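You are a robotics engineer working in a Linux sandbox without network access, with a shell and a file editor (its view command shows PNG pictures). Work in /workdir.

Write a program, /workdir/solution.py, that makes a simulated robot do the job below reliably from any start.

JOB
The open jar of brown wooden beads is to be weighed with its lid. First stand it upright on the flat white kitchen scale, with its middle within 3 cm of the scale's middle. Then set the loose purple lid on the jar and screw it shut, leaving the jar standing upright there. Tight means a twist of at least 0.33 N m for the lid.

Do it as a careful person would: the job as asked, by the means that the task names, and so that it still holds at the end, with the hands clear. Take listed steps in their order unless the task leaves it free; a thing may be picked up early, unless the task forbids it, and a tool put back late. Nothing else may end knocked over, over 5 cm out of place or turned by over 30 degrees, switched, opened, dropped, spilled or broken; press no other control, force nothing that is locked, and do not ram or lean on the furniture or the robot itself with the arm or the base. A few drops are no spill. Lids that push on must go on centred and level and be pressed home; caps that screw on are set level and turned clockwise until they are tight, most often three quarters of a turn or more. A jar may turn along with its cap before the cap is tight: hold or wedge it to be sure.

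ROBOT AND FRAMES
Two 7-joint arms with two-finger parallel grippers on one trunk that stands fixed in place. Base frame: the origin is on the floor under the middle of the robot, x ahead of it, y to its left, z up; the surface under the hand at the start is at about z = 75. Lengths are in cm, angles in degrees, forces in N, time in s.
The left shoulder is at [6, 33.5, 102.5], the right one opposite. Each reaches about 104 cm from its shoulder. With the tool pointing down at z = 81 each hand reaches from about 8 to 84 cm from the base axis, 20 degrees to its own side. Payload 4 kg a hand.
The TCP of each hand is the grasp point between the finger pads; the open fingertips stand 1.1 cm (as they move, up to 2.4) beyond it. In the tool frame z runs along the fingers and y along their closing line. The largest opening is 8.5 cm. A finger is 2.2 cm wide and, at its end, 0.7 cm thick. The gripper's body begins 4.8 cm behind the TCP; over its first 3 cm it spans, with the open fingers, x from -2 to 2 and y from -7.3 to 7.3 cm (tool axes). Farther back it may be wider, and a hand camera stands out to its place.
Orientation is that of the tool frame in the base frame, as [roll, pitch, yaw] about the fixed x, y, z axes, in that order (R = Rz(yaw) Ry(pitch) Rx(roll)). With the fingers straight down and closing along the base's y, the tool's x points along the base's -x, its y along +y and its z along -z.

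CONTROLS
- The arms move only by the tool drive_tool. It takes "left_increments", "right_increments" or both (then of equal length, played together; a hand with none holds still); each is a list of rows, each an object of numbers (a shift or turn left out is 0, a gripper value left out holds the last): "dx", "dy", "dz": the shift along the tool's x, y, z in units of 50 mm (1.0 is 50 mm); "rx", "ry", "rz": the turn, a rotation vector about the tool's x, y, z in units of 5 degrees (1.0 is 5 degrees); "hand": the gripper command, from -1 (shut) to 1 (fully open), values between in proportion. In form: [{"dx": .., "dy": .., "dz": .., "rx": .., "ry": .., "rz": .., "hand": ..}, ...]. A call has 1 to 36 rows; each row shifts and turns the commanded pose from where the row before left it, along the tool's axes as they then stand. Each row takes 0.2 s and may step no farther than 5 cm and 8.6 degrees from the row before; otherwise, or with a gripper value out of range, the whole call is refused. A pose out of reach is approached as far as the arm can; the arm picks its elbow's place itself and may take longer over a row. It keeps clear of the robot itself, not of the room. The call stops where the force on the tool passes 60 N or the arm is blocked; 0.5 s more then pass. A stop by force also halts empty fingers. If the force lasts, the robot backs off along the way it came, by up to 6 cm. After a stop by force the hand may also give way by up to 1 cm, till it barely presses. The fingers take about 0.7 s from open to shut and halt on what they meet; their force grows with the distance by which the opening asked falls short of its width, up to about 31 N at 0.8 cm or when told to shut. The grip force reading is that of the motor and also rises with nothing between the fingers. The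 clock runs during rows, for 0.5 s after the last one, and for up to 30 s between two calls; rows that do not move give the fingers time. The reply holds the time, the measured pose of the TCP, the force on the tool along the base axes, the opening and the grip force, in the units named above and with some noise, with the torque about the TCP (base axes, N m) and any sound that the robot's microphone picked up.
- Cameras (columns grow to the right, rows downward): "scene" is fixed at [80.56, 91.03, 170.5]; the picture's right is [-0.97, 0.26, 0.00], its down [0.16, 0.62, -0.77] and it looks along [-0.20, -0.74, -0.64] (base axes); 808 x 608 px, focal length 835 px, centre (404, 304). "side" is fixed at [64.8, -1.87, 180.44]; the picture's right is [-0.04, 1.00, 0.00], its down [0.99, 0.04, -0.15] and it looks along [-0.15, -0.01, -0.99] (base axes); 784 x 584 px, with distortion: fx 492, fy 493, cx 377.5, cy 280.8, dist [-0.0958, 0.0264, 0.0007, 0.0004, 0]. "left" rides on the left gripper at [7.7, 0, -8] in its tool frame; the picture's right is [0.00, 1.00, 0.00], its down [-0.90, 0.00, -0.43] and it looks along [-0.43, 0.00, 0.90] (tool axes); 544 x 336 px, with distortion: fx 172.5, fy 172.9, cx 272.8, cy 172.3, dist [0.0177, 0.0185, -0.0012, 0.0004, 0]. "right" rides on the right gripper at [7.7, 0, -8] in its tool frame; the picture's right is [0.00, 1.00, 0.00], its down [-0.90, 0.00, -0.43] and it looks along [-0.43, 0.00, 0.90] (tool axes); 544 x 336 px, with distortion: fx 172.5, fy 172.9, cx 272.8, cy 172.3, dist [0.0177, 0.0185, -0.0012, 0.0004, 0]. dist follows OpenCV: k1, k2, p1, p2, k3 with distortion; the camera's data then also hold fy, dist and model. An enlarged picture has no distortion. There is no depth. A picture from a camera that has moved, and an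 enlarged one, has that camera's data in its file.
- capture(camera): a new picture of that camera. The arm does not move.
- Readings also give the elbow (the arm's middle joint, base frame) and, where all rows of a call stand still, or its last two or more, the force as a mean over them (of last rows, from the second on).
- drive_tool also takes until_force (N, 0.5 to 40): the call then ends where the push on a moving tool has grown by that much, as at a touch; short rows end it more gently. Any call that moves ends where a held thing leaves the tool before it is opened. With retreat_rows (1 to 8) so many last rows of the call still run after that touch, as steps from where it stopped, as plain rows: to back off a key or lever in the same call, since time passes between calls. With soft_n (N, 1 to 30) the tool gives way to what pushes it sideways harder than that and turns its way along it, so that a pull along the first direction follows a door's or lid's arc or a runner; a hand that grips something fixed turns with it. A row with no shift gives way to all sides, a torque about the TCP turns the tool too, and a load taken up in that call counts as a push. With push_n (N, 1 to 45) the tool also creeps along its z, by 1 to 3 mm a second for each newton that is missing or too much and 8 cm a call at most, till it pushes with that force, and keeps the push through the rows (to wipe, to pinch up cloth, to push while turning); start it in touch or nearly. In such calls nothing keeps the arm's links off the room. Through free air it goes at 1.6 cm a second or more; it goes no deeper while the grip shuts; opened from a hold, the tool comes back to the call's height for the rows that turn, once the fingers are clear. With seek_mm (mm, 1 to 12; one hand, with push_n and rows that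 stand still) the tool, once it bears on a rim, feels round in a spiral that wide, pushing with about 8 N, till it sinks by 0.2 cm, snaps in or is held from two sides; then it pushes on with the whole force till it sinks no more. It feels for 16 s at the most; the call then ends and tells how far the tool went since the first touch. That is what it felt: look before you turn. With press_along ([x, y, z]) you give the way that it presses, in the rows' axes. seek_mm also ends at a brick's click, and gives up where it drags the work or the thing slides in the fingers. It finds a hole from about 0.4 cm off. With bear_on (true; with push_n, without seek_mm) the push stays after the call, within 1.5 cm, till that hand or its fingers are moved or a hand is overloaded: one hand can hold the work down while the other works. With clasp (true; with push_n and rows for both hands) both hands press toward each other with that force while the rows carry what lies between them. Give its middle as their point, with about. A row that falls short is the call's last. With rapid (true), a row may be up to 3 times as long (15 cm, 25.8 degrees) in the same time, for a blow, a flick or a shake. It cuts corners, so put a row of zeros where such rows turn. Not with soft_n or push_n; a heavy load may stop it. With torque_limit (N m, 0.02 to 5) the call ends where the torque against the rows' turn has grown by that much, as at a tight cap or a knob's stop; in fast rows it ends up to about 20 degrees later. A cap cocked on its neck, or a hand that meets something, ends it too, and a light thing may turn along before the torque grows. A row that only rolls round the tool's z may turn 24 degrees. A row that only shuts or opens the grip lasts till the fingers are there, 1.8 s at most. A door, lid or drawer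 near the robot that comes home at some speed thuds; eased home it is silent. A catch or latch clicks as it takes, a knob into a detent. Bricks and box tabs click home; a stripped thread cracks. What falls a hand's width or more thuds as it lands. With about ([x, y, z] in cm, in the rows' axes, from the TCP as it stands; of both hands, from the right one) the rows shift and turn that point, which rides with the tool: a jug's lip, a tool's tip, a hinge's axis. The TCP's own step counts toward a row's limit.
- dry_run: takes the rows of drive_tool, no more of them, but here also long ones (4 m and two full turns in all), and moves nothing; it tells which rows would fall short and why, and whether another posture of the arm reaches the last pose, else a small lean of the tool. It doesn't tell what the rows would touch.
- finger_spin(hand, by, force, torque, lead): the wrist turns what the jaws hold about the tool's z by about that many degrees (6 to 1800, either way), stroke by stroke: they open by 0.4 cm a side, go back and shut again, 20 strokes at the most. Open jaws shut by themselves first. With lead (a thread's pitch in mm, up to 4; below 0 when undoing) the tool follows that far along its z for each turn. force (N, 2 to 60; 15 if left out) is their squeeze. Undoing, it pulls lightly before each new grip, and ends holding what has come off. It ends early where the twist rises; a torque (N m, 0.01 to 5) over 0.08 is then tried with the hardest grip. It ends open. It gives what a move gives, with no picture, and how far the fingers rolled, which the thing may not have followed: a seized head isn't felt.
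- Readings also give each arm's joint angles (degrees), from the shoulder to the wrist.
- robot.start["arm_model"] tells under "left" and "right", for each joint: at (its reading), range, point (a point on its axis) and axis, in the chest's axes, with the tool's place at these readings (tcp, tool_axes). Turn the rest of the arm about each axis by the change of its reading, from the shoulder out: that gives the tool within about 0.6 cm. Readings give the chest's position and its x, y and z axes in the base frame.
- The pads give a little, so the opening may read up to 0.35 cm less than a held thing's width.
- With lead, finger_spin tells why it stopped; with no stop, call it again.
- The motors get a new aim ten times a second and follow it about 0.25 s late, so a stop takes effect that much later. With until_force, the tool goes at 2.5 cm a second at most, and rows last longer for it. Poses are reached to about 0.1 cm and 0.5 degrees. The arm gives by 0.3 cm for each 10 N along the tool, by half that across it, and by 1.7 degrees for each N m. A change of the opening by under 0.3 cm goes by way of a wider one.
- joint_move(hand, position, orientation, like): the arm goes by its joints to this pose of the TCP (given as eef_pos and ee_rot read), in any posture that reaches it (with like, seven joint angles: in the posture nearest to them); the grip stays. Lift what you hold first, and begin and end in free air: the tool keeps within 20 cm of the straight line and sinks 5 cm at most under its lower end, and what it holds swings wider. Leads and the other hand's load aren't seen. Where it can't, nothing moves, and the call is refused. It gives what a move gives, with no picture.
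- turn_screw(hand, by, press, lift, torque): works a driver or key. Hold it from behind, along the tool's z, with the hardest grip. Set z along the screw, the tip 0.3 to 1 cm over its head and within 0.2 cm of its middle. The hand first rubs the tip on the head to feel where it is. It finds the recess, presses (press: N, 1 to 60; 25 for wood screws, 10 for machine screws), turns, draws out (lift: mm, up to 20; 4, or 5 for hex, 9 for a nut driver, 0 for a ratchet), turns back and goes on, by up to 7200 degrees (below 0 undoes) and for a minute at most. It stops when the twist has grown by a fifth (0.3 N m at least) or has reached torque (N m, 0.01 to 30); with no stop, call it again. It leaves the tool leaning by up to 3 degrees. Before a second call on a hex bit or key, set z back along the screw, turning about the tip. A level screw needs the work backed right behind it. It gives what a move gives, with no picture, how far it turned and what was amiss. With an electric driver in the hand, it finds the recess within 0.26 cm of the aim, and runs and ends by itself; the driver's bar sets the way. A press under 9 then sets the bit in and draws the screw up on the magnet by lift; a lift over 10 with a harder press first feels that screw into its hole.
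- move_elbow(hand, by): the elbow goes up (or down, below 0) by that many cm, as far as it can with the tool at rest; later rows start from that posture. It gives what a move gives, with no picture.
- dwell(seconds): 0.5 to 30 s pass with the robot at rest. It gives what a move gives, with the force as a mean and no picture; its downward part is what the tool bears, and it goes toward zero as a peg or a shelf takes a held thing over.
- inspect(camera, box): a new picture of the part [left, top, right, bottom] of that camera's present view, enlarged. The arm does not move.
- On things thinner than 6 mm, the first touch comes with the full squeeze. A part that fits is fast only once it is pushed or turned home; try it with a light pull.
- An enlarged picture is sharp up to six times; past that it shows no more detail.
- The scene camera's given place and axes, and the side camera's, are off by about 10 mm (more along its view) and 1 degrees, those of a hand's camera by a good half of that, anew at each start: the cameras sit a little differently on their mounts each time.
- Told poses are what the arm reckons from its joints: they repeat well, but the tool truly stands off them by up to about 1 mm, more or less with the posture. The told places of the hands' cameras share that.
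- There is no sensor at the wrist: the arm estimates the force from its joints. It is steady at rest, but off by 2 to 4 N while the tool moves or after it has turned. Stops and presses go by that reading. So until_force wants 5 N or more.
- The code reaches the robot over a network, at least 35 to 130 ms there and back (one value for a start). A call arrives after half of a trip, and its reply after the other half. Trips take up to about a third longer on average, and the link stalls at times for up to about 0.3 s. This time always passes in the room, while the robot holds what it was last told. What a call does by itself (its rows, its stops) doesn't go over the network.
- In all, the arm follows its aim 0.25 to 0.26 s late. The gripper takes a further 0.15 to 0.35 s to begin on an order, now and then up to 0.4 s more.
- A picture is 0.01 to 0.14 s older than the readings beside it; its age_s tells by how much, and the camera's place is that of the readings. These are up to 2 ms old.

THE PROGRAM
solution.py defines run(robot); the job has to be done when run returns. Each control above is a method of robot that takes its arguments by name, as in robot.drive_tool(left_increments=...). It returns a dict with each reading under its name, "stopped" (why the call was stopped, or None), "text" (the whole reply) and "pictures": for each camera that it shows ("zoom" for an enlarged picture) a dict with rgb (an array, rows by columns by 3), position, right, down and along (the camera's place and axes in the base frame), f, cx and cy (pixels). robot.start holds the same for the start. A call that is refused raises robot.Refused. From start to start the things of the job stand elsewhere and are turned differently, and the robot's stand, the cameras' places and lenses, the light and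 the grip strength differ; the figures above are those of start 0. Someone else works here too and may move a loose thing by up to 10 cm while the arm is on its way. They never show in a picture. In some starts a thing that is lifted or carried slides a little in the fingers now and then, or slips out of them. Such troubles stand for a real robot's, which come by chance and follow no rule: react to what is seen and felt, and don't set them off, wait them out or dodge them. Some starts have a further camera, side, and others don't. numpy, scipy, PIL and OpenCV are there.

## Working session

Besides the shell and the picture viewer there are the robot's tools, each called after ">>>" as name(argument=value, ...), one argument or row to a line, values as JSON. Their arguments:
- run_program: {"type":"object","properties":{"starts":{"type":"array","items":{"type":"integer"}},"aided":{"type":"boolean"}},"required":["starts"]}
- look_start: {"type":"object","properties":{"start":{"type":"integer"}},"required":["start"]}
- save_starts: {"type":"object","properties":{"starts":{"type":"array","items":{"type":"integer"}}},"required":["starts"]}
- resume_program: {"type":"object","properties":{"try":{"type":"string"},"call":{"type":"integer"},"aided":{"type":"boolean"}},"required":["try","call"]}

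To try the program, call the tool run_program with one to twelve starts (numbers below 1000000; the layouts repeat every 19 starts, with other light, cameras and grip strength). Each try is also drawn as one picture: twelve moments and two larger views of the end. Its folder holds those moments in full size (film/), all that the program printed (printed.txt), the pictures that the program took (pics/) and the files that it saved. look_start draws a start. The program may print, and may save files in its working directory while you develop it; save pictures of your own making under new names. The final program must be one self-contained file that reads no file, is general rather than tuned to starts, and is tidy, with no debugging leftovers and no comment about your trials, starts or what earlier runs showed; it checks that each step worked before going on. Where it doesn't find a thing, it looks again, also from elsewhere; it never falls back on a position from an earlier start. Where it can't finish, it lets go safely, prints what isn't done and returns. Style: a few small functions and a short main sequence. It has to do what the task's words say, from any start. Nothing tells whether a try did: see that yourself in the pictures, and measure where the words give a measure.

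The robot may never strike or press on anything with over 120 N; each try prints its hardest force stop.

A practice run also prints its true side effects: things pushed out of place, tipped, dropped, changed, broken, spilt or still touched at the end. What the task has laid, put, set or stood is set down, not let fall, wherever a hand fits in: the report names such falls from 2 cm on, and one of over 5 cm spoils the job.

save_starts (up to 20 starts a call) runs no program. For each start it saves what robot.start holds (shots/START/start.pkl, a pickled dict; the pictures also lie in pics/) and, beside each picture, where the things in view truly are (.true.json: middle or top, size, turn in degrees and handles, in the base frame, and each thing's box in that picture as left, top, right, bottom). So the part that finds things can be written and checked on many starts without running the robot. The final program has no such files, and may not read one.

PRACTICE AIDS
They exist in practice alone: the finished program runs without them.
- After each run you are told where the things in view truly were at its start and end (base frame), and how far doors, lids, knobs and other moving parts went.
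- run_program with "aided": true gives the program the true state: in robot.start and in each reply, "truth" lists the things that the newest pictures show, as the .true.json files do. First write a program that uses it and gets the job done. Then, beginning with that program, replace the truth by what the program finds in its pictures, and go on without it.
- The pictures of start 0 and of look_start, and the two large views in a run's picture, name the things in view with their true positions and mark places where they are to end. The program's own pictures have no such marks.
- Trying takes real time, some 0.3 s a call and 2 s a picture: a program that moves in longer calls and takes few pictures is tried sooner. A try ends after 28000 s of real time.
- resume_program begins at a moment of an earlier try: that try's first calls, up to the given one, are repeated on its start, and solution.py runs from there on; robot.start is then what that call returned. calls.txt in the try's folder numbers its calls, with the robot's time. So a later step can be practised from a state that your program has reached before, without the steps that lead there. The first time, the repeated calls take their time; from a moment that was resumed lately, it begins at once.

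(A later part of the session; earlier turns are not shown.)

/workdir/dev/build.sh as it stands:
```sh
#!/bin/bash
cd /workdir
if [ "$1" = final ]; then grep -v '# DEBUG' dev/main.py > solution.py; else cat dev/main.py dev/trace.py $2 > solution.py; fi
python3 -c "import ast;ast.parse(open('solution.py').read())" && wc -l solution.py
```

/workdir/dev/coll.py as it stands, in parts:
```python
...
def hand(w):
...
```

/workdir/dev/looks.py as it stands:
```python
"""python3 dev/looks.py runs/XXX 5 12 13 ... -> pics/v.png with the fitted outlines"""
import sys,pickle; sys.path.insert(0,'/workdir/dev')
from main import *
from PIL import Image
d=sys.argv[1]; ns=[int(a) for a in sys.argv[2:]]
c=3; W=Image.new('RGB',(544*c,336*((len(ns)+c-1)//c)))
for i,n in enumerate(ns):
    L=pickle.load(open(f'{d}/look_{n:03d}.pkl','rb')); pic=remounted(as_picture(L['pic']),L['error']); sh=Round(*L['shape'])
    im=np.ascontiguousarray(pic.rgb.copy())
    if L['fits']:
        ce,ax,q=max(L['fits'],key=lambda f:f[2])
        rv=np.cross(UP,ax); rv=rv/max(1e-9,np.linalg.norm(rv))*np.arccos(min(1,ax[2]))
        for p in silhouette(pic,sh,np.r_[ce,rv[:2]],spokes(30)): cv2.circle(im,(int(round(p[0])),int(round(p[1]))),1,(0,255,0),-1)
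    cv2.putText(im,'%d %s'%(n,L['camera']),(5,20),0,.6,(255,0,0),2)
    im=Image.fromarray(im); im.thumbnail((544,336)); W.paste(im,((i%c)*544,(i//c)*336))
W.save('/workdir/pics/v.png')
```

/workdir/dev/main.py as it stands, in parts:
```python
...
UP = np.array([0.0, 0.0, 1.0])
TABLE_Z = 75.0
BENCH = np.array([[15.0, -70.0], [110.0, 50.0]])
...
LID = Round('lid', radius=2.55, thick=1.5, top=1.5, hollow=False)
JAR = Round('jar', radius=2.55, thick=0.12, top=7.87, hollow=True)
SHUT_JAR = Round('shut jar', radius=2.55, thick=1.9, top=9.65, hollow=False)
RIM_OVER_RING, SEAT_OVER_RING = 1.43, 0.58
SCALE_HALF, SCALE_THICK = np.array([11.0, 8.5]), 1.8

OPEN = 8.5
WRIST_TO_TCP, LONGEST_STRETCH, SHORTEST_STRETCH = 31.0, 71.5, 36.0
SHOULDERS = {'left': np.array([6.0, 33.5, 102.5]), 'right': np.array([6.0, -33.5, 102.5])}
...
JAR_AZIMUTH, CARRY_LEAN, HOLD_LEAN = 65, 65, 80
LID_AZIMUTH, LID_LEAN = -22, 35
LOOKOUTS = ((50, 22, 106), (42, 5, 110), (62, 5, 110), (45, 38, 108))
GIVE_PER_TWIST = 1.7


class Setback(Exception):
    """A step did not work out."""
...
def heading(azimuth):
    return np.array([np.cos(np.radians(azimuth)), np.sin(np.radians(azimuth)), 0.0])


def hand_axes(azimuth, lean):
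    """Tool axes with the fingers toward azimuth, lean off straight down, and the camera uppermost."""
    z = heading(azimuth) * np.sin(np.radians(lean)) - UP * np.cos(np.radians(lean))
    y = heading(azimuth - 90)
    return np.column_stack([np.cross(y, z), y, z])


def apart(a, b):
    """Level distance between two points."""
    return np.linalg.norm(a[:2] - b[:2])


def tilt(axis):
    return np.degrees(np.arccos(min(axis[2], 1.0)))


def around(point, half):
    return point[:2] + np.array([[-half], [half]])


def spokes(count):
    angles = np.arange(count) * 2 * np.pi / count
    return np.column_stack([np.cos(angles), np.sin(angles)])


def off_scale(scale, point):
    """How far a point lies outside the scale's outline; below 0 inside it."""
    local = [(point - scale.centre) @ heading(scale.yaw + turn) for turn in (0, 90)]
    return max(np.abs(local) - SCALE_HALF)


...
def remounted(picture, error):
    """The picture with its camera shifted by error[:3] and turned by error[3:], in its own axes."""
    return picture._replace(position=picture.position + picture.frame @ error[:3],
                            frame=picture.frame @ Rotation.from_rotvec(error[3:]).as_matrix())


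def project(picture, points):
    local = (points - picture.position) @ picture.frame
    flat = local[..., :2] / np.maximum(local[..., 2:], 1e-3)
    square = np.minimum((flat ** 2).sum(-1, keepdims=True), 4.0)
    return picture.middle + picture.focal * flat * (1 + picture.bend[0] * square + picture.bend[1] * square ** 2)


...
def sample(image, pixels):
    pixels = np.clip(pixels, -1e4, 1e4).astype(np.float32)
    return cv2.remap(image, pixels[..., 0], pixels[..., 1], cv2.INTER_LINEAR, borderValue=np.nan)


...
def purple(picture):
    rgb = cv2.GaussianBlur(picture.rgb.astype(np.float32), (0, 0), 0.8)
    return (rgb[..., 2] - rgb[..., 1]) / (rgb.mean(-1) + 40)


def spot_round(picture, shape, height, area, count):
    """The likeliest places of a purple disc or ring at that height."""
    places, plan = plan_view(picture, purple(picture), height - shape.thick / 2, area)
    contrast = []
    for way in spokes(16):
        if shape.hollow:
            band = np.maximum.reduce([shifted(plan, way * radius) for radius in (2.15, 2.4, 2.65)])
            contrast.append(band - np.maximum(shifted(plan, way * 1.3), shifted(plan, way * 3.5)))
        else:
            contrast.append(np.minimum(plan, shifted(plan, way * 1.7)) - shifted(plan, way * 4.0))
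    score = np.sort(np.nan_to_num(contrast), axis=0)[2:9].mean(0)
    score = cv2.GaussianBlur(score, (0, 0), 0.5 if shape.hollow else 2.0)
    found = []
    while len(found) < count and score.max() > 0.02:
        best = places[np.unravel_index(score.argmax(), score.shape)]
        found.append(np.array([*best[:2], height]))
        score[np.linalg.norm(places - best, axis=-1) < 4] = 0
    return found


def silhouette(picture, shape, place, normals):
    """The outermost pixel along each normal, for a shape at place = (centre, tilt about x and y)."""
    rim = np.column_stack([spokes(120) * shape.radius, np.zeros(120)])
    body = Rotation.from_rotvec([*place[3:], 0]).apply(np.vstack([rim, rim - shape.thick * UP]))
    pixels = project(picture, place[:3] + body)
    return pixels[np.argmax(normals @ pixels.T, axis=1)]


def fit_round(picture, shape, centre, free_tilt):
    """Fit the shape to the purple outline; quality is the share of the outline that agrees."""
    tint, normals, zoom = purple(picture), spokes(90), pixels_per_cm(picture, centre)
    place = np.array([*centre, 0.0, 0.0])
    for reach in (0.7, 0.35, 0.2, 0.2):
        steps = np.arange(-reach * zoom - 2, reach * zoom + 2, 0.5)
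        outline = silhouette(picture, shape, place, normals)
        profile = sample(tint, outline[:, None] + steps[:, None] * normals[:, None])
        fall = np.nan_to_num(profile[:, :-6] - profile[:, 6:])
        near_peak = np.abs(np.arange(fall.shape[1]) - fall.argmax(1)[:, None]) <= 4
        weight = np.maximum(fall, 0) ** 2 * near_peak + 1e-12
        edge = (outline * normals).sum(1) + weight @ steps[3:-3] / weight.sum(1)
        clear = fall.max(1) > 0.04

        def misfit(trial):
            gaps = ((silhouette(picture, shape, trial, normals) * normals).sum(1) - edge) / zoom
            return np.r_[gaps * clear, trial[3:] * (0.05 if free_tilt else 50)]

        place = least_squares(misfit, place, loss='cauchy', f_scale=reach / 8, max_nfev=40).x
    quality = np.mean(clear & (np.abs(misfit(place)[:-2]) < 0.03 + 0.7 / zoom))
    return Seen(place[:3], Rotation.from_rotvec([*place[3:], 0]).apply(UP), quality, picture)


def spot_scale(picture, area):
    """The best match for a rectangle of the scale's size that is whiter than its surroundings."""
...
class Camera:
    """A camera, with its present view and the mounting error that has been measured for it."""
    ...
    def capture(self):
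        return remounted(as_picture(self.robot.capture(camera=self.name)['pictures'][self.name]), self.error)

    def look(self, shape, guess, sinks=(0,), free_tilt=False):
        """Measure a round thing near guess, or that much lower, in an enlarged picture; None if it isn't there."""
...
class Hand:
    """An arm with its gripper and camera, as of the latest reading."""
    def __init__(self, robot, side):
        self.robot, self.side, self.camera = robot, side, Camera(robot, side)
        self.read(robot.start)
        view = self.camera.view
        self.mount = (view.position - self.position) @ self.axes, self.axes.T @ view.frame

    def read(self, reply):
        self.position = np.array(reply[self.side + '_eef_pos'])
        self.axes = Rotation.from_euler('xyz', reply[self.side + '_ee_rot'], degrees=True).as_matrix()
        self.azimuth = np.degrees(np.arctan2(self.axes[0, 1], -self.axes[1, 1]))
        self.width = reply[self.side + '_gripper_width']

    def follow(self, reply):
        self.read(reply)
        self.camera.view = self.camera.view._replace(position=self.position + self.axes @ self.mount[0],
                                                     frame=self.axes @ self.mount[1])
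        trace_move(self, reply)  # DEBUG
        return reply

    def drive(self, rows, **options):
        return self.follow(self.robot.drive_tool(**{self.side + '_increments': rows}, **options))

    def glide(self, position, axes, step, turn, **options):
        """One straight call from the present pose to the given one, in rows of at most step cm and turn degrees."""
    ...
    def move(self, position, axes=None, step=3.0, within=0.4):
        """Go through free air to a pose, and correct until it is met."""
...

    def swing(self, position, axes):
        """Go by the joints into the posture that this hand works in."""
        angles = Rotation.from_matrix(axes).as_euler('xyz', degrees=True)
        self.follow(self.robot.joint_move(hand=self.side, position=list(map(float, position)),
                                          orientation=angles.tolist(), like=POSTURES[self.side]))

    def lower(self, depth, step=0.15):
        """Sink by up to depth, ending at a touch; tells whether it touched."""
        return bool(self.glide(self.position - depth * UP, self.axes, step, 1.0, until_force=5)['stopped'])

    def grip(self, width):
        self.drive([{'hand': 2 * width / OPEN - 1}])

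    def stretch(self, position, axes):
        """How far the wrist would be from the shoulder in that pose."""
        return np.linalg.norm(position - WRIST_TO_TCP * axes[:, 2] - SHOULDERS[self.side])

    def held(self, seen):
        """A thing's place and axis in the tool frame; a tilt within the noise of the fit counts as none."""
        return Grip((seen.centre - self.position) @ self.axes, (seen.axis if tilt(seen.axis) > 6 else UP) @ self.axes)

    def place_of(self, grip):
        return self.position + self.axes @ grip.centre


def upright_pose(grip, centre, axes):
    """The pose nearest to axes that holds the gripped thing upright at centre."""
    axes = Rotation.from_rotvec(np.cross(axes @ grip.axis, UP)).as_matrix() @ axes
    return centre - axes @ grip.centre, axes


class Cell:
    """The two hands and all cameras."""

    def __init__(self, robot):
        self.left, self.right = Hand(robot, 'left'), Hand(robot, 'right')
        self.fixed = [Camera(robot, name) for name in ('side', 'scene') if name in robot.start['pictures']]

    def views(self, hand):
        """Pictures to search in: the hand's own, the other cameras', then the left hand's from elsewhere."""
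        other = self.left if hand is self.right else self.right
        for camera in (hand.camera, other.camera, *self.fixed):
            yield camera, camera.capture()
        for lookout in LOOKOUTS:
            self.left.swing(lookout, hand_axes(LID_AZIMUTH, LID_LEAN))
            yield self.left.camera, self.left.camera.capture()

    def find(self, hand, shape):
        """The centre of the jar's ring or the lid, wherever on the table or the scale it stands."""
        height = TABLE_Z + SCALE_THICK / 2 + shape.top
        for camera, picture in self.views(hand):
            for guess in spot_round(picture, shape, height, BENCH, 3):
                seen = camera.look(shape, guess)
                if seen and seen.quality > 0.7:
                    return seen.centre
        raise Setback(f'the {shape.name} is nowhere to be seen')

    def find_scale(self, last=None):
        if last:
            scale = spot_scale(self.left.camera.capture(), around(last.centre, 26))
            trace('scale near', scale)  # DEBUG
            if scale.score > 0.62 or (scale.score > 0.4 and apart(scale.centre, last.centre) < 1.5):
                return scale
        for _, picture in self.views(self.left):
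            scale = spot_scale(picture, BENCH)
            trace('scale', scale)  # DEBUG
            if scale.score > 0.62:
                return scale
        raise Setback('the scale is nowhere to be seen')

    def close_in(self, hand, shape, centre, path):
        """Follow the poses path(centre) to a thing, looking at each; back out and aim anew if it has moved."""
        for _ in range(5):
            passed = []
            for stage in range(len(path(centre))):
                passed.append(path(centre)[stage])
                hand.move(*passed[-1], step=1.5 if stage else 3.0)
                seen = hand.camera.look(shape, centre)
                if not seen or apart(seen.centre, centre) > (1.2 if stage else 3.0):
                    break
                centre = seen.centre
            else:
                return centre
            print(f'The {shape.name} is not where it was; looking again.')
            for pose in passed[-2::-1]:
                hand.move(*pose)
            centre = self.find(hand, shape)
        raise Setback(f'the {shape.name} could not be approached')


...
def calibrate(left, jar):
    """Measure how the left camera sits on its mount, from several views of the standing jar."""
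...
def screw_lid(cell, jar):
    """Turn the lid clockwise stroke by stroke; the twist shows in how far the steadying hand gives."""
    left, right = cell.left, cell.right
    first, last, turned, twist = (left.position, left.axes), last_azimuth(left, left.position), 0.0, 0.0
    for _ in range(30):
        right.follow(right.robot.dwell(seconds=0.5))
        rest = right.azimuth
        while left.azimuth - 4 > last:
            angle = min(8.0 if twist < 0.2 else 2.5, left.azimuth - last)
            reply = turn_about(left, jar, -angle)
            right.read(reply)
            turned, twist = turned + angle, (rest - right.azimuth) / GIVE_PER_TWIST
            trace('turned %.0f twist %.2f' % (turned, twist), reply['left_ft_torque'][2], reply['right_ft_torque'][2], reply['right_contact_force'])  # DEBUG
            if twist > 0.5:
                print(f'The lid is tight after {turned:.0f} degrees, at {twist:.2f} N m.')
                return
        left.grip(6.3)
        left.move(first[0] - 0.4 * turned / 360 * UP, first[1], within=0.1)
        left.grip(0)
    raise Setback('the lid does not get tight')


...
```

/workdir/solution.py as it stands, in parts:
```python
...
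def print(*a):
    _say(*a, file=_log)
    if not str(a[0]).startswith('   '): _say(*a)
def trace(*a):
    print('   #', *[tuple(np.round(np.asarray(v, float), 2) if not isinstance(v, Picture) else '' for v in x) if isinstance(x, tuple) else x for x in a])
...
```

```bash
cd /workdir; cp dev/main.py dev/main_v1.py; python3 - <<'E'
s=open('dev/main.py').read()
head=s[:s.index("class Cell:")]
head=head.replace("""RIM_OVER_RING, SEAT_OVER_RING = 1.43, 0.58
""","""# Heights of the lid's top over the ring: lying on the rim, and at the most when it has gone over the neck.
ON_RIM, OVER_NECK = 2.85, 2.45
""")
head=head.replace("""LOOKOUTS = ((50, 22, 106), (42, 5, 110), (62, 5, 110), (45, 38, 108))
GIVE_PER_TWIST = 1.7
""","""LOOKOUTS = ((42, 15, 108), (62, 10, 108), (40, -5, 110), (42, 36, 108))
GIVE_PER_TWIST = 1.7
SNUG, TIGHT, HOME = 0.25, 0.42, 0.68
""")
head=head.replace("""    quality = np.mean(clear & (np.abs(misfit(place)[:-2]) < 0.03 + 0.7 / zoom))
""","""    quality = np.mean(clear & (np.abs(misfit(place)[:-2]) < 0.03 + 0.7 / zoom))
    if not shape.hollow:
        quality *= np.mean(sample(tint, project(picture, place[:3] + circle(0.9, 12)[None])) > 0.05)
""")
head=head.replace("""def spokes(count):
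    angles = np.arange(count) * 2 * np.pi / count
    return np.column_stack([np.cos(angles), np.sin(angles)])
""","""def circle(radius, count):
    angles = np.arange(count) * 2 * np.pi / count
    return radius * np.column_stack([np.cos(angles), np.sin(angles), np.zeros(count)])
""")
head=head.replace("for way in spokes(16):","for way in circle(1, 16):").replace("np.column_stack([spokes(120) * shape.radius, np.zeros(120)])","circle(shape.radius, 120)").replace("purple(picture), spokes(90),","purple(picture), circle(1, 90)[:, :2],")
head=head.replace("""        self.read(robot.start)
        view""","""        self.gripping = False
        self.read(robot.start)
        view""")
head=head.replace("""        self.drive([{'hand': 2 * width / OPEN - 1}])
""","""        self.drive([{'hand': 2 * width / OPEN - 1}])
        self.gripping = width == 0
""")
head=head.replace("""    def swing(self, position, axes):
        \"\"\"Go by the joints into the posture that this hand works in.\"\"\"
""","""    def rise(self, height):
        if self.position[2] < height - 1:
            self.move(at_height(self.position, height), step=1.5)

    def swing(self, position, axes):
        \"\"\"Go by the joints, well over the table, into the posture that this hand works in.\"\"\"
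        self.rise(TABLE_Z + 23)
""")
head=head.replace("""def tilt(axis):""","""def at_height(point, height):
    return np.array([point[0], point[1], height])


def tilt(axis):""")
head=head.replace("found.append(np.array([*best[:2], height]))","found.append(at_height(best, height))")
head=head.replace("""    def stretch(self, position, axes):
        \"\"\"How far the wrist would be from the shoulder in that pose.\"\"\"
        return np.linalg.norm(position - WRIST_TO_TCP * axes[:, 2] - SHOULDERS[self.side])
""","""    def workable(self, position, lean, azimuths):
        \"\"\"Those azimuths at which the arm is neither too folded nor too stretched at that place.\"\"\"
        wrists = [position - WRIST_TO_TCP * hand_axes(azimuth, lean)[:, 2] for azimuth in azimuths]
        stretches = np.linalg.norm(wrists - SHOULDERS[self.side], axis=1)
        found = [azimuth for azimuth, stretch in zip(azimuths, stretches) if STRETCH[0] < stretch < STRETCH[1]]
        if not found:
            raise Setback(f'the place is out of the {self.side} hand\\'s reach')
        return found
""")
head=head.replace("WRIST_TO_TCP, LONGEST_STRETCH, SHORTEST_STRETCH = 31.0, 71.5, 36.0","WRIST_TO_TCP, STRETCH = 31.0, (36.0, 71.5)")
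head=head.replace("""    def held(self, seen):""","""    def calibrate(self, jar, views):
        \"\"\"Measure how the camera sits on its mount from several views of the standing jar; gives the ring's centre.\"\"\"
        sightings = []
        for azimuth, lean, back, up in views:
            self.move(jar - back * heading(azimuth) + up * UP, hand_axes(azimuth, lean))
            seen = self.camera.look(JAR, jar)
            if not seen:
                raise Setback('the jar is not where it was')
            sightings.append((seen.picture, (seen.centre - seen.picture.position) @ seen.picture.frame))

        def misfit(unknown):
            pictures = [(remounted(picture, unknown[:6]), local) for picture, local in sightings]
            gaps = [picture.position + picture.frame @ local - unknown[6:] for picture, local in pictures]
            return np.r_[np.ravel(gaps), 0.1 * unknown[:3], 5 * unknown[3:6]]

        solved = least_squares(misfit, np.r_[np.zeros(6), jar])
        trace('calibration', solved.x[:3], np.degrees(solved.x[3:6]), solved.x[6:], solved.fun[:-6])  # DEBUG
        if np.abs(solved.fun[:-6]).max() > 0.3 or np.linalg.norm(solved.x[:3]) > 2.0:
            raise Setback('the views of the jar do not agree')
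        self.camera.error = self.camera.error + solved.x[:6]
        return solved.x[6:]

    def held(self, seen):""")
tail='''class Cell:
    """The two hands, all cameras, and what is known of the things."""

    def __init__(self, robot):
        self.left, self.right = Hand(robot, 'left'), Hand(robot, 'right')
        self.fixed = [Camera(robot, name) for name in ('side', 'scene') if name in robot.start['pictures']]
        self.jar = self.lid = self.scale = None
        self.jar_stands, self.turned = False, 0.0

    def views(self, hand):
        """Pictures to search in: the hand's own, the other cameras', then the left hand's from elsewhere."""
        other = self.left if hand is self.right else self.right
        for camera in (hand.camera, other.camera, *self.fixed):
            yield camera, camera.capture()
        for lookout in LOOKOUTS:
            self.left.swing(lookout, hand_axes(LID_AZIMUTH, LID_LEAN))
            yield self.left.camera, self.left.camera.capture()

    def find(self, hand, shape):
        """The centre of the jar's ring or of the lid, wherever on the table or the scale it stands."""
        for camera, picture in self.views(hand):
            for guess in spot_round(picture, shape, TABLE_Z + SCALE_THICK / 2 + shape.top, BENCH, 3):
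                seen = camera.look(shape, guess)
                if seen and seen.quality > 0.7:
                    return seen.centre
        raise Setback(f'the {shape.name} is nowhere to be seen')

    def find_scale(self):
        """See where the scale is now; a partly hidden one counts if it has not moved."""
        if self.scale:
            scale = spot_scale(self.left.camera.capture(), around(self.scale.centre, 26))
            trace('scale near', scale)  # DEBUG
            if scale.score > 0.62 or (scale.score > 0.4 and apart(scale.centre, self.scale.centre) < 1.5):
                self.scale = scale
                return scale.centre
        for _, picture in self.views(self.left):
            scale = spot_scale(picture, BENCH)
            trace('scale', scale)  # DEBUG
            if scale.score > 0.62:
                self.scale = scale
                return scale.centre
        raise Setback('the scale is nowhere to be seen')

    def watch_scale(self):
        self.left.swing(self.scale.centre + [-19, 9, 28], hand_axes(LID_AZIMUTH, LID_LEAN))
        return self.find_scale()

    def close_in(self, hand, shape, centre, path):
        """Follow the poses path(centre) to a thing, looking at each; back out and aim anew if it has moved."""
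        for _ in range(4):
            passed = []
            for stage in range(len(path(centre))):
                passed.append(path(centre)[stage])
                hand.move(*passed[-1], step=1.5 if stage else 3.0)
                seen = hand.camera.look(shape, centre)
                if not seen or apart(seen.centre, centre) > (1.2 if stage else 3.0):
                    break
                centre = seen.centre
            else:
                return centre
            print(f'The {shape.name} is not where it was; looking again.')
            for pose in passed[-2::-1]:
                hand.move(*pose)
            centre = self.find(hand, shape)
        raise Setback(f'the {shape.name} could not be approached')


# ---------------------------------------------------------------- the jar

def jar_azimuth(right, jar, lean):
    """The azimuth nearest to the usual one from which the right hand can take the jar."""
    return right.workable(jar - 3 * UP, lean, [*range(JAR_AZIMUTH, 130, 5), 60, 55, 50])[0]


def jar_path(cell, jar, lean, height):
    """Poses from above and behind the jar to a grip at that height on its side."""
    azimuth = jar_azimuth(cell.right, jar, lean)
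    axes = hand_axes(azimuth, lean)
    grasp = at_height(jar, TABLE_Z + SCALE_THICK * (off_scale(cell.scale, jar) < 0) + height) - 0.7 * axes[:, 2]
    return [(grasp - 12 * heading(azimuth) + 12 * UP, axes), (grasp - 7 * axes[:, 2], axes), (grasp, axes)]


def grasp_jar(cell, shape, lean, height):
    right = cell.right
    centre = cell.close_in(right, shape, cell.jar + (shape.top - JAR.top) * UP,
                           lambda centre: jar_path(cell, centre, lean, height))
    right.grip(0)
    seen = right.camera.look(shape, centre)
    if not seen or not 5.5 < right.width < 6.4:
        raise Setback('the jar is not in the hand')
    return seen


def carry_jar(right, grip, goal, on_table):
    """Carry the jar upright to goal in short legs, regaining the height first if it slides in the fingers."""
    for _ in range(40):
        place = right.place_of(grip)
        way = goal - place if goal[2] - place[2] < 0.4 else (goal[2] - place[2]) * UP
        if np.linalg.norm(way) < 0.45:
            return grip
        stop = place + way / np.ceil(np.linalg.norm(way) / 4)
        right.move(*upright_pose(grip, stop, hand_axes(jar_azimuth(right, stop, CARRY_LEAN), CARRY_LEAN)), step=1.2)
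        seen = right.camera.look(JAR, stop, sinks=(0, 1.5, 3), free_tilt=True)
        if not seen or right.width < 4.0:
            raise Setback('the jar slipped out of the fingers')
        grip = right.held(seen)
        if seen.centre[2] < on_table + 0.6:
            right.move(*upright_pose(grip, at_height(seen.centre, on_table + 0.8), right.axes), step=0.5)
            raise Setback('the jar slid down onto the table')
    raise Setback('the jar keeps sliding in the fingers')


def take_jar(cell):
    """Bring the right hand round to the jar, measure its camera on the way if that is still to do, and grip."""
    right = cell.right
    azimuths = right.workable(cell.jar + 10 * UP, 40, range(50, 125, 5))
    first, last = azimuths[0], min(azimuths[-1], azimuths[0] + 45)
    right.swing(cell.jar - 4 * heading(last) + 20 * UP, hand_axes(last, 40))
    if not right.camera.error.any():
        views = ((last, 40, 4, 18), (last, 40, 2, 8), (first, 40, 2, 8), (jar_azimuth(right, cell.jar, 55), 55, 6, 8))
        cell.jar = right.calibrate(cell.jar, views)
    return grasp_jar(cell, JAR, CARRY_LEAN, 4.0)


def move_jar(cell):
    """Carry the jar low over the table, and in along the fingers' way, to the scale's middle; set it down there."""
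    right = cell.right
    seen = take_jar(cell)
    on_table = seen.centre[2] - SCALE_THICK * (off_scale(cell.scale, seen.centre) < 0)
    height = on_table + SCALE_THICK + 1.0
    grip = carry_jar(right, right.held(seen), at_height(seen.centre, height), on_table)
    for _ in range(6):
        middle, jar = cell.find_scale(), right.place_of(grip)
        seen = cell.left.camera.look(JAR, jar) if apart(jar, middle) < 19 else None
        way = at_height(middle - (seen.centre if seen else jar), 0)
        if np.linalg.norm(way) < 0.7:
            break
        if np.linalg.norm(way) > 19:
            way -= 16 * heading(JAR_AZIMUTH)
        grip = carry_jar(right, grip, at_height(jar + way, height), on_table)
    if not right.lower(2.2):
        raise Setback('the jar did not come to rest on the scale')
    cell.jar = right.place_of(grip)
    release_jar(right)


def release_jar(right):
    right.grip(OPEN)
    right.move(right.position - 8 * right.axes[:, 2], step=1.5)
    right.move(right.position - 10 * heading(right.azimuth) + 9 * UP)


def stand_jar(cell):
    """Stand the jar in the middle of the scale, and check that with the left hand's measured camera."""
    left = cell.left
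    cell.jar = cell.find(cell.right, JAR)
    if cell.lid is None:
        cell.lid = cell.find(left, LID)
    cell.find_scale()
    if apart(cell.watch_scale(), cell.jar) > 1.5:
        move_jar(cell)
    seen = left.camera.look(JAR, cell.jar)
    if not seen or apart(seen.centre, cell.find_scale()) > 2.2:
        raise Setback('the jar does not stand in the middle of the scale')
    print(f'The jar stands {apart(seen.centre, cell.scale.centre):.1f} cm from the middle of the scale.')
    last = last_azimuth(left, seen.centre + 6 * UP)
    cell.jar = left.calibrate(seen.centre, (
        (LID_AZIMUTH, LID_LEAN, 7, 16), (LID_AZIMUTH, 55, 5, 6), (last, LID_LEAN, 1, 6),
        ((LID_AZIMUTH + last) / 2, LID_LEAN, 1, 6), (LID_AZIMUTH, LID_LEAN, 8, 6), (LID_AZIMUTH, LID_LEAN, 1, 6)))
    cell.jar_stands = True


# ---------------------------------------------------------------- the lid

def last_azimuth(left, position):
    """How far clockwise the left hand can turn at that place."""
    return left.workable(position, LID_LEAN, range(LID_AZIMUTH - 10, -72, -2))[-1]


def lid_pose(lid, azimuth=LID_AZIMUTH):
    """The pose in which the shut fingers' lowest corners stand just over the lid's lower edge."""
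    axes = hand_axes(azimuth, LID_LEAN)
    return lid - (LID.thick - 0.2) * UP - 0.2 * heading(azimuth) - axes @ [-1.1, 0, 2.14], axes


def lid_path(cell, lid):
    """Poses straight down to the lid, turned so that the hand keeps clear of the jar and the scale's edge."""
    def room(azimuth):
        across, back = heading(azimuth + 90), -heading(azimuth)
        fingers = [lid - 4.5 * across, lid + 4.5 * across]
        body = [lid + 3.5 * back + side * across for side in (-7.3, 0, 7.3)] + [lid + 9 * back]
        return min(2.0, *(abs(off_scale(cell.scale, finger)) for finger in fingers),
                   *(apart(part, cell.jar) - 3.5 for part in fingers + body))

    position, axes = lid_pose(lid, max(range(LID_AZIMUTH, -100, -12), key=room))
    return [(position + up * UP, axes) for up in (14, 6, 1.8)]


def lid_on_jar(cell):
    """The lid's centre if it lies on the jar, as seen from above with open fingers."""
    position, axes = lid_pose(cell.jar + ON_RIM * UP)
    cell.left.grip(7.0)
    cell.left.move(position + 2.5 * UP, axes)
    seen = cell.left.camera.look(LID, cell.jar + ON_RIM * UP)
    return seen.centre if seen else None


def shut_on_lid(left, lid):
    left.grip(0)
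    seen = left.camera.look(LID, lid)
    if not seen or not 4.7 < left.width < 5.4:
        raise Setback('the lid is not in the hand')
    return left.held(seen)


def pick_lid(cell):
    """Take the lid from where it lies; a light touch of the fingertips beside it gives the height."""
    left = cell.left
    left.rise(TABLE_Z + 19)
    cell.lid = cell.close_in(left, LID, cell.lid, lambda centre: lid_path(cell, centre))
    position, axes = lid_pose(cell.lid, left.azimuth)
    left.move(position + 1.2 * UP, axes, within=0.15)
    if not left.lower(2.6) or left.position[2] > position[2] + 0.45:
        raise Setback('the fingers did not get down beside the lid')
    trace('touch', left.position - position)  # DEBUG
    left.move(left.position + 0.6 * UP, within=0.15)
    return shut_on_lid(left, cell.lid)


def carry_lid(left, grip, goal):
    """Bring the lid level to goal, and see how it then lies in the fingers."""
    left.move(*upright_pose(grip, goal, hand_axes(LID_AZIMUTH, LID_LEAN)), step=1.2)
    seen = left.camera.look(LID, left.place_of(grip))
    if not seen or left.width < 4.7:
        raise Setback('the lid slipped out of the fingers')
    trace('grip', left.held(seen).centre)  # DEBUG
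    return grip._replace(centre=left.held(seen).centre)


def beside_jar(cell):
    """Where the lid waits so that the left camera sees the jar's ring past it."""
    return cell.jar + (ON_RIM + 1.5) * UP - 7.5 * heading(LID_AZIMUTH)


def hold_jar(cell, shape):
    seen = grasp_jar(cell, shape, HOLD_LEAN, 5.0)
    if apart(seen.centre, cell.jar) > 1.5:
        cell.jar_stands = False
        raise Setback('the jar has been moved')


def set_lid(cell, grip):
    """Steady the jar with the right hand and lower the lid over its neck, aiming anew if it lands on the rim."""
    left = cell.left
    grip = carry_lid(left, grip, at_height(left.place_of(grip), max(beside_jar(cell)[2], left.place_of(grip)[2] + 2)))
    grip = carry_lid(left, grip, beside_jar(cell))
    hold_jar(cell, JAR)
    for nudge in (*np.zeros((2, 3)), *circle(0.09, 4)):
        ring = left.camera.look(JAR, cell.jar)
        if not ring:
            raise Setback('the jar went out of sight')
        cell.jar, cell.turned = ring.centre, 0.0
        aim = cell.jar + nudge + ON_RIM * UP
        grip = carry_lid(left, grip, aim + 1.3 * UP)
        for clearance in (0.9, 0.6, 0.35):
            left.glide(*upright_pose(grip, aim + clearance * UP, hand_axes(LID_AZIMUTH, LID_LEAN)), 0.15, 1.0)
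            trace('before lowering', left.place_of(grip) - cell.jar)  # DEBUG
        left.lower(2.0, step=0.1)
        grip = carry_lid(left, grip, None) if False else grip  # DEBUG
        seen = left.camera.look(LID, left.place_of(grip))
        if not seen:
            raise Setback('the lid slipped out of the fingers')
        trace('gap', seen.centre - cell.jar, left.place_of(grip) - cell.jar)  # DEBUG
        if seen.centre[2] - cell.jar[2] < OVER_NECK:
            return seen.centre
        print('The lid did not go over the neck; aiming again.')
        grip = carry_lid(left, grip, left.place_of(grip) + 1.5 * UP)
        grip = carry_lid(left, grip, beside_jar(cell))
    raise Setback('the lid does not go over the neck')


def regrip_lid(cell, lid, azimuth):
    """Let the lid settle, take it again at that azimuth, and give its centre and the unloaded right hand's azimuth."""
    left, right = cell.left, cell.right
    left.grip(6.3)
    left.move(*lid_pose(lid, azimuth), within=0.12)
    right.follow(right.robot.dwell(seconds=0.5))
    left.grip(0)
    if not 4.7 < left.width < 5.4:
        raise Setback('the lid is not in the hand')
    return right.azimuth


def turn_lid(cell, angle):
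    """Turn the held lid clockwise about the jar's axis."""
    left, turn = cell.left, Rotation.from_euler('z', -angle, degrees=True).as_matrix()
    reply = left.glide(cell.jar + turn @ (left.position - cell.jar), turn @ left.axes, 1.0, 3.0)
    if reply['stopped']:
        raise Setback(f'the lid cannot be turned: {reply["stopped"]}')
    cell.right.follow(reply)
    cell.turned += angle
    return reply  # DEBUG


def screw_lid(cell, lid):
    """Turn the lid stroke by stroke until it is home; the twist shows in how far the steadying hand gives."""
    left = cell.left
    last, twist, past_tight = last_azimuth(left, lid_pose(lid)[0]), 0.0, 0.0
    for _ in range(20):
        unloaded = regrip_lid(cell, at_height(cell.jar, lid[2] - 0.3 * min(cell.turned / 270, 1)), LID_AZIMUTH)
        while left.azimuth - 2 > last:
            angle = min(7.0 if twist < SNUG else 1.5, left.azimuth - last)
            reply = \\
            turn_lid(cell, angle)
            twist = (unloaded - cell.right.azimuth) / GIVE_PER_TWIST
            trace('turned %.0f twist %.2f' % (cell.turned, twist), reply['left_ft_torque'][2], reply['right_ft_torque'][2], reply['right_contact_force'])  # DEBUG
            past_tight = past_tight + angle if twist > TIGHT else 0.0
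            if twist > HOME or past_tight > 14:
                return twist
    raise Setback('the lid does not get tight')


def close_jar(cell):
    left = cell.left
    lid = lid_on_jar(cell)
    if lid is None:
        lid = set_lid(cell, pick_lid(cell))
    elif lid[2] - cell.jar[2] > OVER_NECK:
        left.move(*lid_pose(lid), within=0.15)
        lid = set_lid(cell, shut_on_lid(left, lid))
    else:
        hold_jar(cell, SHUT_JAR)
    twist = screw_lid(cell, lid)
    print(f'The lid stopped after {cell.turned:.0f} degrees, at {twist:.2f} N m.')


# ---------------------------------------------------------------- the job

def clear_hands(cell):
    """Put down whatever is held in the air, let go, and draw both hands back."""
    left, right = cell.left, cell.right
    if left.gripping and left.width > 4.0 and left.position[2] > cell.jar[2] + ON_RIM + 1.0:
        left.move(lid_pose(at_height(cell.lid, beside_jar(cell)[2]))[0], step=1.2)
        left.move(lid_pose(cell.lid)[0] + 2 * UP, step=1.2)
        left.lower(3.0)
    if left.position[2] < TABLE_Z + 20:
        left.grip(7.0)
        left.rise(TABLE_Z + 21)
    if right.gripping and not cell.jar_stands:
        right.lower(4.5)
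    if right.gripping or right.position[2] < TABLE_Z + 12:
        release_jar(right)


def check_result(cell):
    middle = cell.watch_scale()
    seen = cell.left.camera.look(SHUT_JAR, cell.jar + (SHUT_JAR.top - JAR.top) * UP)
    trace('end', seen and seen.centre - cell.jar)  # DEBUG
    if not seen or apart(seen.centre, middle) > 3.0:
        raise Setback('the shut jar is not seen in the middle of the scale')
    print(f'Done: the shut jar stands {apart(seen.centre, middle):.1f} cm from the middle of the scale.')


def run(robot):
    cell = Cell(robot)
    for _ in range(8):
        try:
            clear_hands(cell)
            if not cell.jar_stands:
                stand_jar(cell)
            close_jar(cell)
            clear_hands(cell)
            check_result(cell)
            return
        except (Setback, robot.Refused) as problem:
            print(f'Setback: {problem}.')
    clear_hands(cell)
    print('Not done: ' + ('' if cell.jar_stands else 'standing the jar on the scale, and ') + 'screwing the lid shut.')
'''
tail=tail.replace("        grip = carry_lid(left, grip, None) if False else grip  # DEBUG\n","").replace("            reply = \\\n            turn_lid(cell, angle)\n","            turn_lid(cell, angle)\n").replace("    return reply  # DEBUG\n","    cell.reply = reply  # DEBUG\n").replace("reply['left_ft_torque'][2], reply['right_ft_torque'][2], reply['right_contact_force'])","cell.reply['left_ft_torque'][2], cell.reply['right_ft_torque'][2], cell.reply['right_contact_force'])")
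open('dev/main.py','w').write(head+tail)
s=open('dev/looks.py').read().replace('spokes(30)','circle(1,30)[:,:2]'); open('dev/looks.py','w').write(s)
E
dev/build.sh debug; python3 -m pyflakes solution.py 2>/dev/null
cat > dev/sum.sh <<'E'
#!/bin/bash
for d in /workdir/runs/$1_*; do echo "== $(basename $d)"; grep -E '^[A-Z]|calibration|touch \[|# gap|# end' $d/trace.txt | cut -c1-${2:-150}; done
E
chmod +x dev/sum.sh
```

```text
746 solution.py
```

>>> run_program(
  starts=[3,6,12,4],
  aided=true,
)

```text
start 3: the program ran to its end; ended at 234 s after 192 calls; force stops 0; side effects: none; picture: runs/013_start3/film.png
truly, at the start (base frame, cm): bead jar middle [52.8, -38.4, 79.6], turned 43.0 degrees; kitchen scale middle [73.0, 6.0, 75.9], turned -86.0 degrees; lid middle [48.0, 0.0, 75.7], turned -90.0 degrees; right bead box latch middle [57.3, -48.3, 75.6], turned to 70.0 degrees (shut 0.0, open 70.0); left bead box latch middle [61.5, -39.2, 75.6], turned to 70.0 degrees (shut 0.0, open 70.0); bead box lid middle [65.7, -46.7, 76.1], turned to 184.0 degrees (shut 0.0, open 184.0); winder crank middle [50.3, 24.5, 80.2], turned to 0.0 degrees (shut 0.0, open 360.0); kitchen scale tare button middle [64.8, -0.1, 76.9], slid to -0.0 (shut 0.0, open 0.2); index card middle [63.0, -15.0, 75.1], turned -85.0 degrees; winder spool middle [60.4, 24.5, 80.7], turned to 0.0 degrees (shut 0.0, open 360.0); bead box middle [78.2, -52.4, 76.0], turned -115.0 degrees
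truly, at the end (base frame, cm): bead jar middle [72.7, 6.5, 81.4], turned 47.0 degrees; kitchen scale middle [73.0, 6.0, 75.9], turned -86.0 degrees; index card middle [63.0, -15.0, 75.1], turned -85.0 degrees; kitchen scale tare button middle [64.8, -0.1, 76.9], slid to -0.0 (shut 0.0, open 0.2); lid middle [72.7, 6.5, 85.7], turned 1.0 degrees; rubber stamp middle [78.0, -18.0, 78.9], turned -82.0 degrees; winder crank middle [50.3, 24.5, 80.2], turned to 0.0 degrees (shut 0.0, open 360.0); winder spool middle [60.4, 24.5, 80.7], turned to 0.0 degrees (shut 0.0, open 360.0); glue pot switch middle [89.4, -10.0, 77.0], turned to 12.0 degrees (shut 12.0, open -12.0); left bead box latch middle [61.5, -39.2, 75.6], turned to 70.0 degrees (shut 0.0, open 70.0); glue pot middle [96.0, -10.0, 77.8], turned -90.0 degrees; bead box lid middle [65.7, -46.7, 76.1], turned to 184.0 degrees (shut 0.0, open 184.0); right bead box latch middle [57.3, -48.3, 75.6], turned to 70.0 degrees (shut 0.0, open 70.0); ink pad middle [100.0, -31.0, 75.8], turned -90.0 degrees
truly, parts that move: right bead box latch turns from 0 (shut) to 70 (open) degrees: 70 at the start, 70 to 70 on the way, 70 at the end; left bead box latch turns from 0 (shut) to 70 (open) degrees: 70 at the start, 70 to 70 on the way, 70 at the end; bead box lid turns from 0 (shut) to 184 (open) degrees: 184 at the start, 184 to 184 on the way, 184 at the end; winder crank turns from 0 (shut) to 360 (open) degrees: 0 at the start, 0 to 0 on the way, 0 at the end; kitchen scale tare button slides from 0 (shut) to 2 (open) mm: -0 at the start, -0 to -0 on the way, -0 at the end; winder spool turns from 0 (shut) to 360 (open) degrees: 0 at the start, 0 to 0 on the way, 0 at the end; glue pot switch turns from 12 (shut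) to -12 (open) degrees: 12 at the start, 12 to 12 on the way, 12 at the end; desk lamp switch slides from 0 (shut) to 2 (open) mm: -0 at the start, -0 to -0 on the way, -0 at the end
The jar stands 0.1 cm from the middle of the scale.
The lid stopped after 277 degrees, at 0.82 N m.
Done: the shut jar stands 0.5 cm from the middle of the scale.

start 6: the program ran to its end; ended at 288 s after 239 calls; force stops 0; side effects: none; picture: runs/013_start6/film.png
truly, at the start (base frame, cm): bead jar middle [35.9, -5.5, 79.6], turned 6.0 degrees; kitchen scale middle [63.0, 9.8, 75.9], turned -4.0 degrees; left bead box latch middle [61.4, -34.2, 75.6], turned to 70.0 degrees (shut 0.0, open 70.0); winder crank middle [50.3, 29.5, 80.2], turned to 0.0 degrees (shut 0.0, open 360.0); right bead box latch middle [57.2, -43.4, 75.6], turned to 70.0 degrees (shut 0.0, open 70.0); index card middle [63.0, -10.0, 75.1], turned -85.0 degrees; bead box lid middle [65.7, -41.7, 76.1], turned to 184.0 degrees (shut 0.0, open 184.0); winder spool middle [60.4, 29.5, 80.7], turned to 0.0 degrees (shut 0.0, open 360.0); lid middle [48.0, 5.0, 75.7], turned -90.0 degrees; rubber stamp middle [78.0, -13.0, 78.9], turned -82.0 degrees; kitchen scale tare button middle [68.0, 0.9, 76.9], slid to -0.0 (shut 0.0, open 0.2)
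truly, at the end (base frame, cm): bead jar middle [63.7, 9.6, 81.4], turned -40.0 degrees; kitchen scale middle [63.0, 9.8, 75.9], turned -4.0 degrees; index card middle [63.0, -10.0, 75.1], turned -85.0 degrees; lid middle [63.7, 9.6, 85.7], turned 0.0 degrees; kitchen scale tare button middle [68.0, 0.9, 76.9], slid to -0.0 (shut 0.0, open 0.2); rubber stamp middle [78.0, -13.0, 78.9], turned -82.0 degrees; winder crank middle [50.3, 29.5, 80.2], turned to 0.0 degrees (shut 0.0, open 360.0); winder spool middle [60.4, 29.5, 80.7], turned to 0.0 degrees (shut 0.0, open 360.0); left bead box latch middle [61.4, -34.2, 75.6], turned to 70.0 degrees (shut 0.0, open 70.0); glue pot switch middle [89.4, -5.0, 77.0], turned to 12.0 degrees (shut 12.0, open -12.0); bead box lid middle [65.7, -41.7, 76.1], turned to 184.0 degrees (shut 0.0, open 184.0); right bead box latch middle [57.2, -43.4, 75.6], turned to 70.0 degrees (shut 0.0, open 70.0); glue pot middle [96.0, -5.0, 77.8], turned -90.0 degrees
truly, parts that move: left bead box latch turns from 0 (shut) to 70 (open) degrees: 70 at the start, 70 to 70 on the way, 70 at the end; winder crank turns from 0 (shut) to 360 (open) degrees: 0 at the start, 0 to 0 on the way, 0 at the end; right bead box latch turns from 0 (shut) to 70 (open) degrees: 70 at the start, 70 to 70 on the way, 70 at the end; bead box lid turns from 0 (shut) to 184 (open) degrees: 184 at the start, 184 to 184 on the way, 184 at the end; winder spool turns from 0 (shut) to 360 (open) degrees: 0 at the start, 0 to 0 on the way, 0 at the end; kitchen scale tare button slides from 0 (shut) to 2 (open) mm: -0 at the start, -0 to -0 on the way, -0 at the end; glue pot switch turns from 12 (shut) to -12 (open) degrees: 12 at the start, 12 to 12 on the way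, 12 at the end; desk lamp switch slides from 0 (shut) to 2 (open) mm: -0 at the start, -0 to -0 on the way, -0 at the end
Setback: the jar slid down onto the table.
Setback: the jar slid down onto the table.
The jar stands 0.3 cm from the middle of the scale.
The lid stopped after 272 degrees, at 0.64 N m.
Done: the shut jar stands 0.6 cm from the middle of the scale.

start 12: the program ran to its end; ended at 249 s after 198 calls; force stops 0; side effects: none; picture: runs/013_start12/film.png
truly, at the start (base frame, cm): bead jar middle [33.3, -10.1, 79.6], turned -49.0 degrees; kitchen scale middle [73.0, 11.0, 75.9], turned -86.0 degrees; lid middle [48.0, 5.0, 75.7], turned -90.0 degrees; winder crank middle [50.3, 29.5, 80.2], turned to 0.0 degrees (shut 0.0, open 360.0); winder spool middle [60.4, 29.5, 80.7], turned to 0.0 degrees (shut 0.0, open 360.0); kitchen scale tare button middle [64.8, 4.9, 76.9], slid to -0.0 (shut 0.0, open 0.2); index card middle [63.0, -10.0, 75.1], turned -85.0 degrees; left bead box latch middle [61.5, -34.2, 75.6], turned to 70.0 degrees (shut 0.0, open 70.0); right bead box latch middle [57.3, -43.3, 75.6], turned to 70.0 degrees (shut 0.0, open 70.0)
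truly, at the end (base frame, cm): bead jar middle [73.2, 11.1, 81.4], turned -101.0 degrees; kitchen scale middle [73.0, 11.0, 75.9], turned -86.0 degrees; index card middle [63.0, -10.0, 75.1], turned -85.0 degrees; kitchen scale tare button middle [64.8, 4.9, 76.9], slid to -0.0 (shut 0.0, open 0.2); lid middle [73.2, 11.1, 85.7], turned -6.0 degrees; rubber stamp middle [78.0, -13.0, 78.9], turned -82.0 degrees; winder crank middle [50.3, 29.5, 80.2], turned to 0.0 degrees (shut 0.0, open 360.0); winder spool middle [60.4, 29.5, 80.7], turned to 0.0 degrees (shut 0.0, open 360.0); glue pot switch middle [89.4, -5.0, 77.0], turned to 12.0 degrees (shut 12.0, open -12.0); left bead box latch middle [61.5, -34.2, 75.6], turned to 70.0 degrees (shut 0.0, open 70.0); glue pot middle [96.0, -5.0, 77.8], turned -90.0 degrees; bead box lid middle [65.7, -41.7, 76.1], turned to 184.0 degrees (shut 0.0, open 184.0); right bead box latch middle [57.3, -43.3, 75.6], turned to 70.0 degrees (shut 0.0, open 70.0); ink pad middle [100.0, -26.0, 75.8], turned -90.0 degrees
truly, parts that move: winder crank turns from 0 (shut) to 360 (open) degrees: 0 at the start, 0 to 0 on the way, 0 at the end; winder spool turns from 0 (shut) to 360 (open) degrees: 0 at the start, 0 to 0 on the way, 0 at the end; kitchen scale tare button slides from 0 (shut) to 2 (open) mm: -0 at the start, -0 to -0 on the way, -0 at the end; left bead box latch turns from 0 (shut) to 70 (open) degrees: 70 at the start, 70 to 70 on the way, 70 at the end; right bead box latch turns from 0 (shut) to 70 (open) degrees: 70 at the start, 70 to 70 on the way, 70 at the end; bead box lid turns from 0 (shut) to 184 (open) degrees: 184 at the start, 184 to 184 on the way, 184 at the end; glue pot switch turns from 12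 (shut) to -12 (open) degrees: 12 at the start, 12 to 12 on the way, 12 at the end; desk lamp switch slides from 0 (shut) to 2 (open) mm: -0 at the start, -0 to -0 on the way, -0 at the end
The jar stands 0.3 cm from the middle of the scale.
The lid stopped after 281 degrees, at 0.76 N m.
Done: the shut jar stands 0.1 cm from the middle of the scale.

start 4: the program ran to its end; ended at 244 s after 194 calls; force stops 0; side effects: none; picture: runs/013_start4/film.png
truly, at the start (base frame, cm): bead jar middle [51.6, -23.0, 79.6], turned 111.0 degrees; kitchen scale middle [83.0, 16.0, 75.9], turned -86.0 degrees; lid middle [58.0, 10.0, 75.7], turned -90.0 degrees; winder crank middle [60.3, 34.5, 80.2], turned to 0.0 degrees (shut 0.0, open 360.0); winder spool middle [70.4, 34.5, 80.7], turned to 0.0 degrees (shut 0.0, open 360.0)
truly, at the end (base frame, cm): bead jar middle [83.2, 16.1, 81.4], turned 111.0 degrees; kitchen scale middle [83.0, 16.0, 75.9], turned -86.0 degrees; index card middle [73.0, -5.0, 75.1], turned -85.0 degrees; kitchen scale tare button middle [74.8, 9.9, 76.9], slid to -0.0 (shut 0.0, open 0.2); lid middle [83.2, 16.1, 85.7], turned 1.0 degrees; rubber stamp middle [88.0, -8.0, 78.9], turned -82.0 degrees; winder crank middle [60.3, 34.5, 80.2], turned to 0.0 degrees (shut 0.0, open 360.0); winder spool middle [70.4, 34.5, 80.7], turned to 0.0 degrees (shut 0.0, open 360.0); glue pot switch middle [99.4, 0.0, 77.0], turned to 12.0 degrees (shut 12.0, open -12.0); left bead box latch middle [71.4, -29.2, 75.6], turned to 70.0 degrees (shut 0.0, open 70.0); glue pot middle [106.0, 0.0, 77.8], turned -90.0 degrees; bead box lid middle [75.7, -36.7, 76.1], turned to 184.0 degrees (shut 0.0, open 184.0); right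 bead box latch middle [67.2, -38.4, 75.6], turned to 70.0 degrees (shut 0.0, open 70.0); ink pad middle [110.0, -21.0, 75.8], turned -90.0 degrees; elastic cord hank middle [95.2, -37.1, 75.5], turned -90.0 degrees
truly, parts that move: winder crank turns from 0 (shut) to 360 (open) degrees: 0 at the start, 0 to 0 on the way, 0 at the end; winder spool turns from 0 (shut) to 360 (open) degrees: 0 at the start, 0 to 0 on the way, 0 at the end; kitchen scale tare button slides from 0 (shut) to 2 (open) mm: -0 at the start, -0 to -0 on the way, -0 at the end; right bead box latch turns from 0 (shut) to 70 (open) degrees: 70 at the start, 70 to 70 on the way, 70 at the end; left bead box latch turns from 0 (shut) to 70 (open) degrees: 70 at the start, 70 to 70 on the way, 70 at the end; bead box lid turns from 0 (shut) to 184 (open) degrees: 184 at the start, 184 to 184 on the way, 184 at the end; glue pot switch turns from 12 (shut) to -12 (open) degrees: 12 at the start, 12 to 12 on the way, 12 at the end; desk lamp switch slides from 0 (shut) to 2 (open) mm: -0 at the start, -0 to -0 on the way, -0 at the end
The jar stands 0.2 cm from the middle of the scale.
The lid stopped after 274 degrees, at 0.65 N m.
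Done: the shut jar stands 0.1 cm from the middle of the scale.
```

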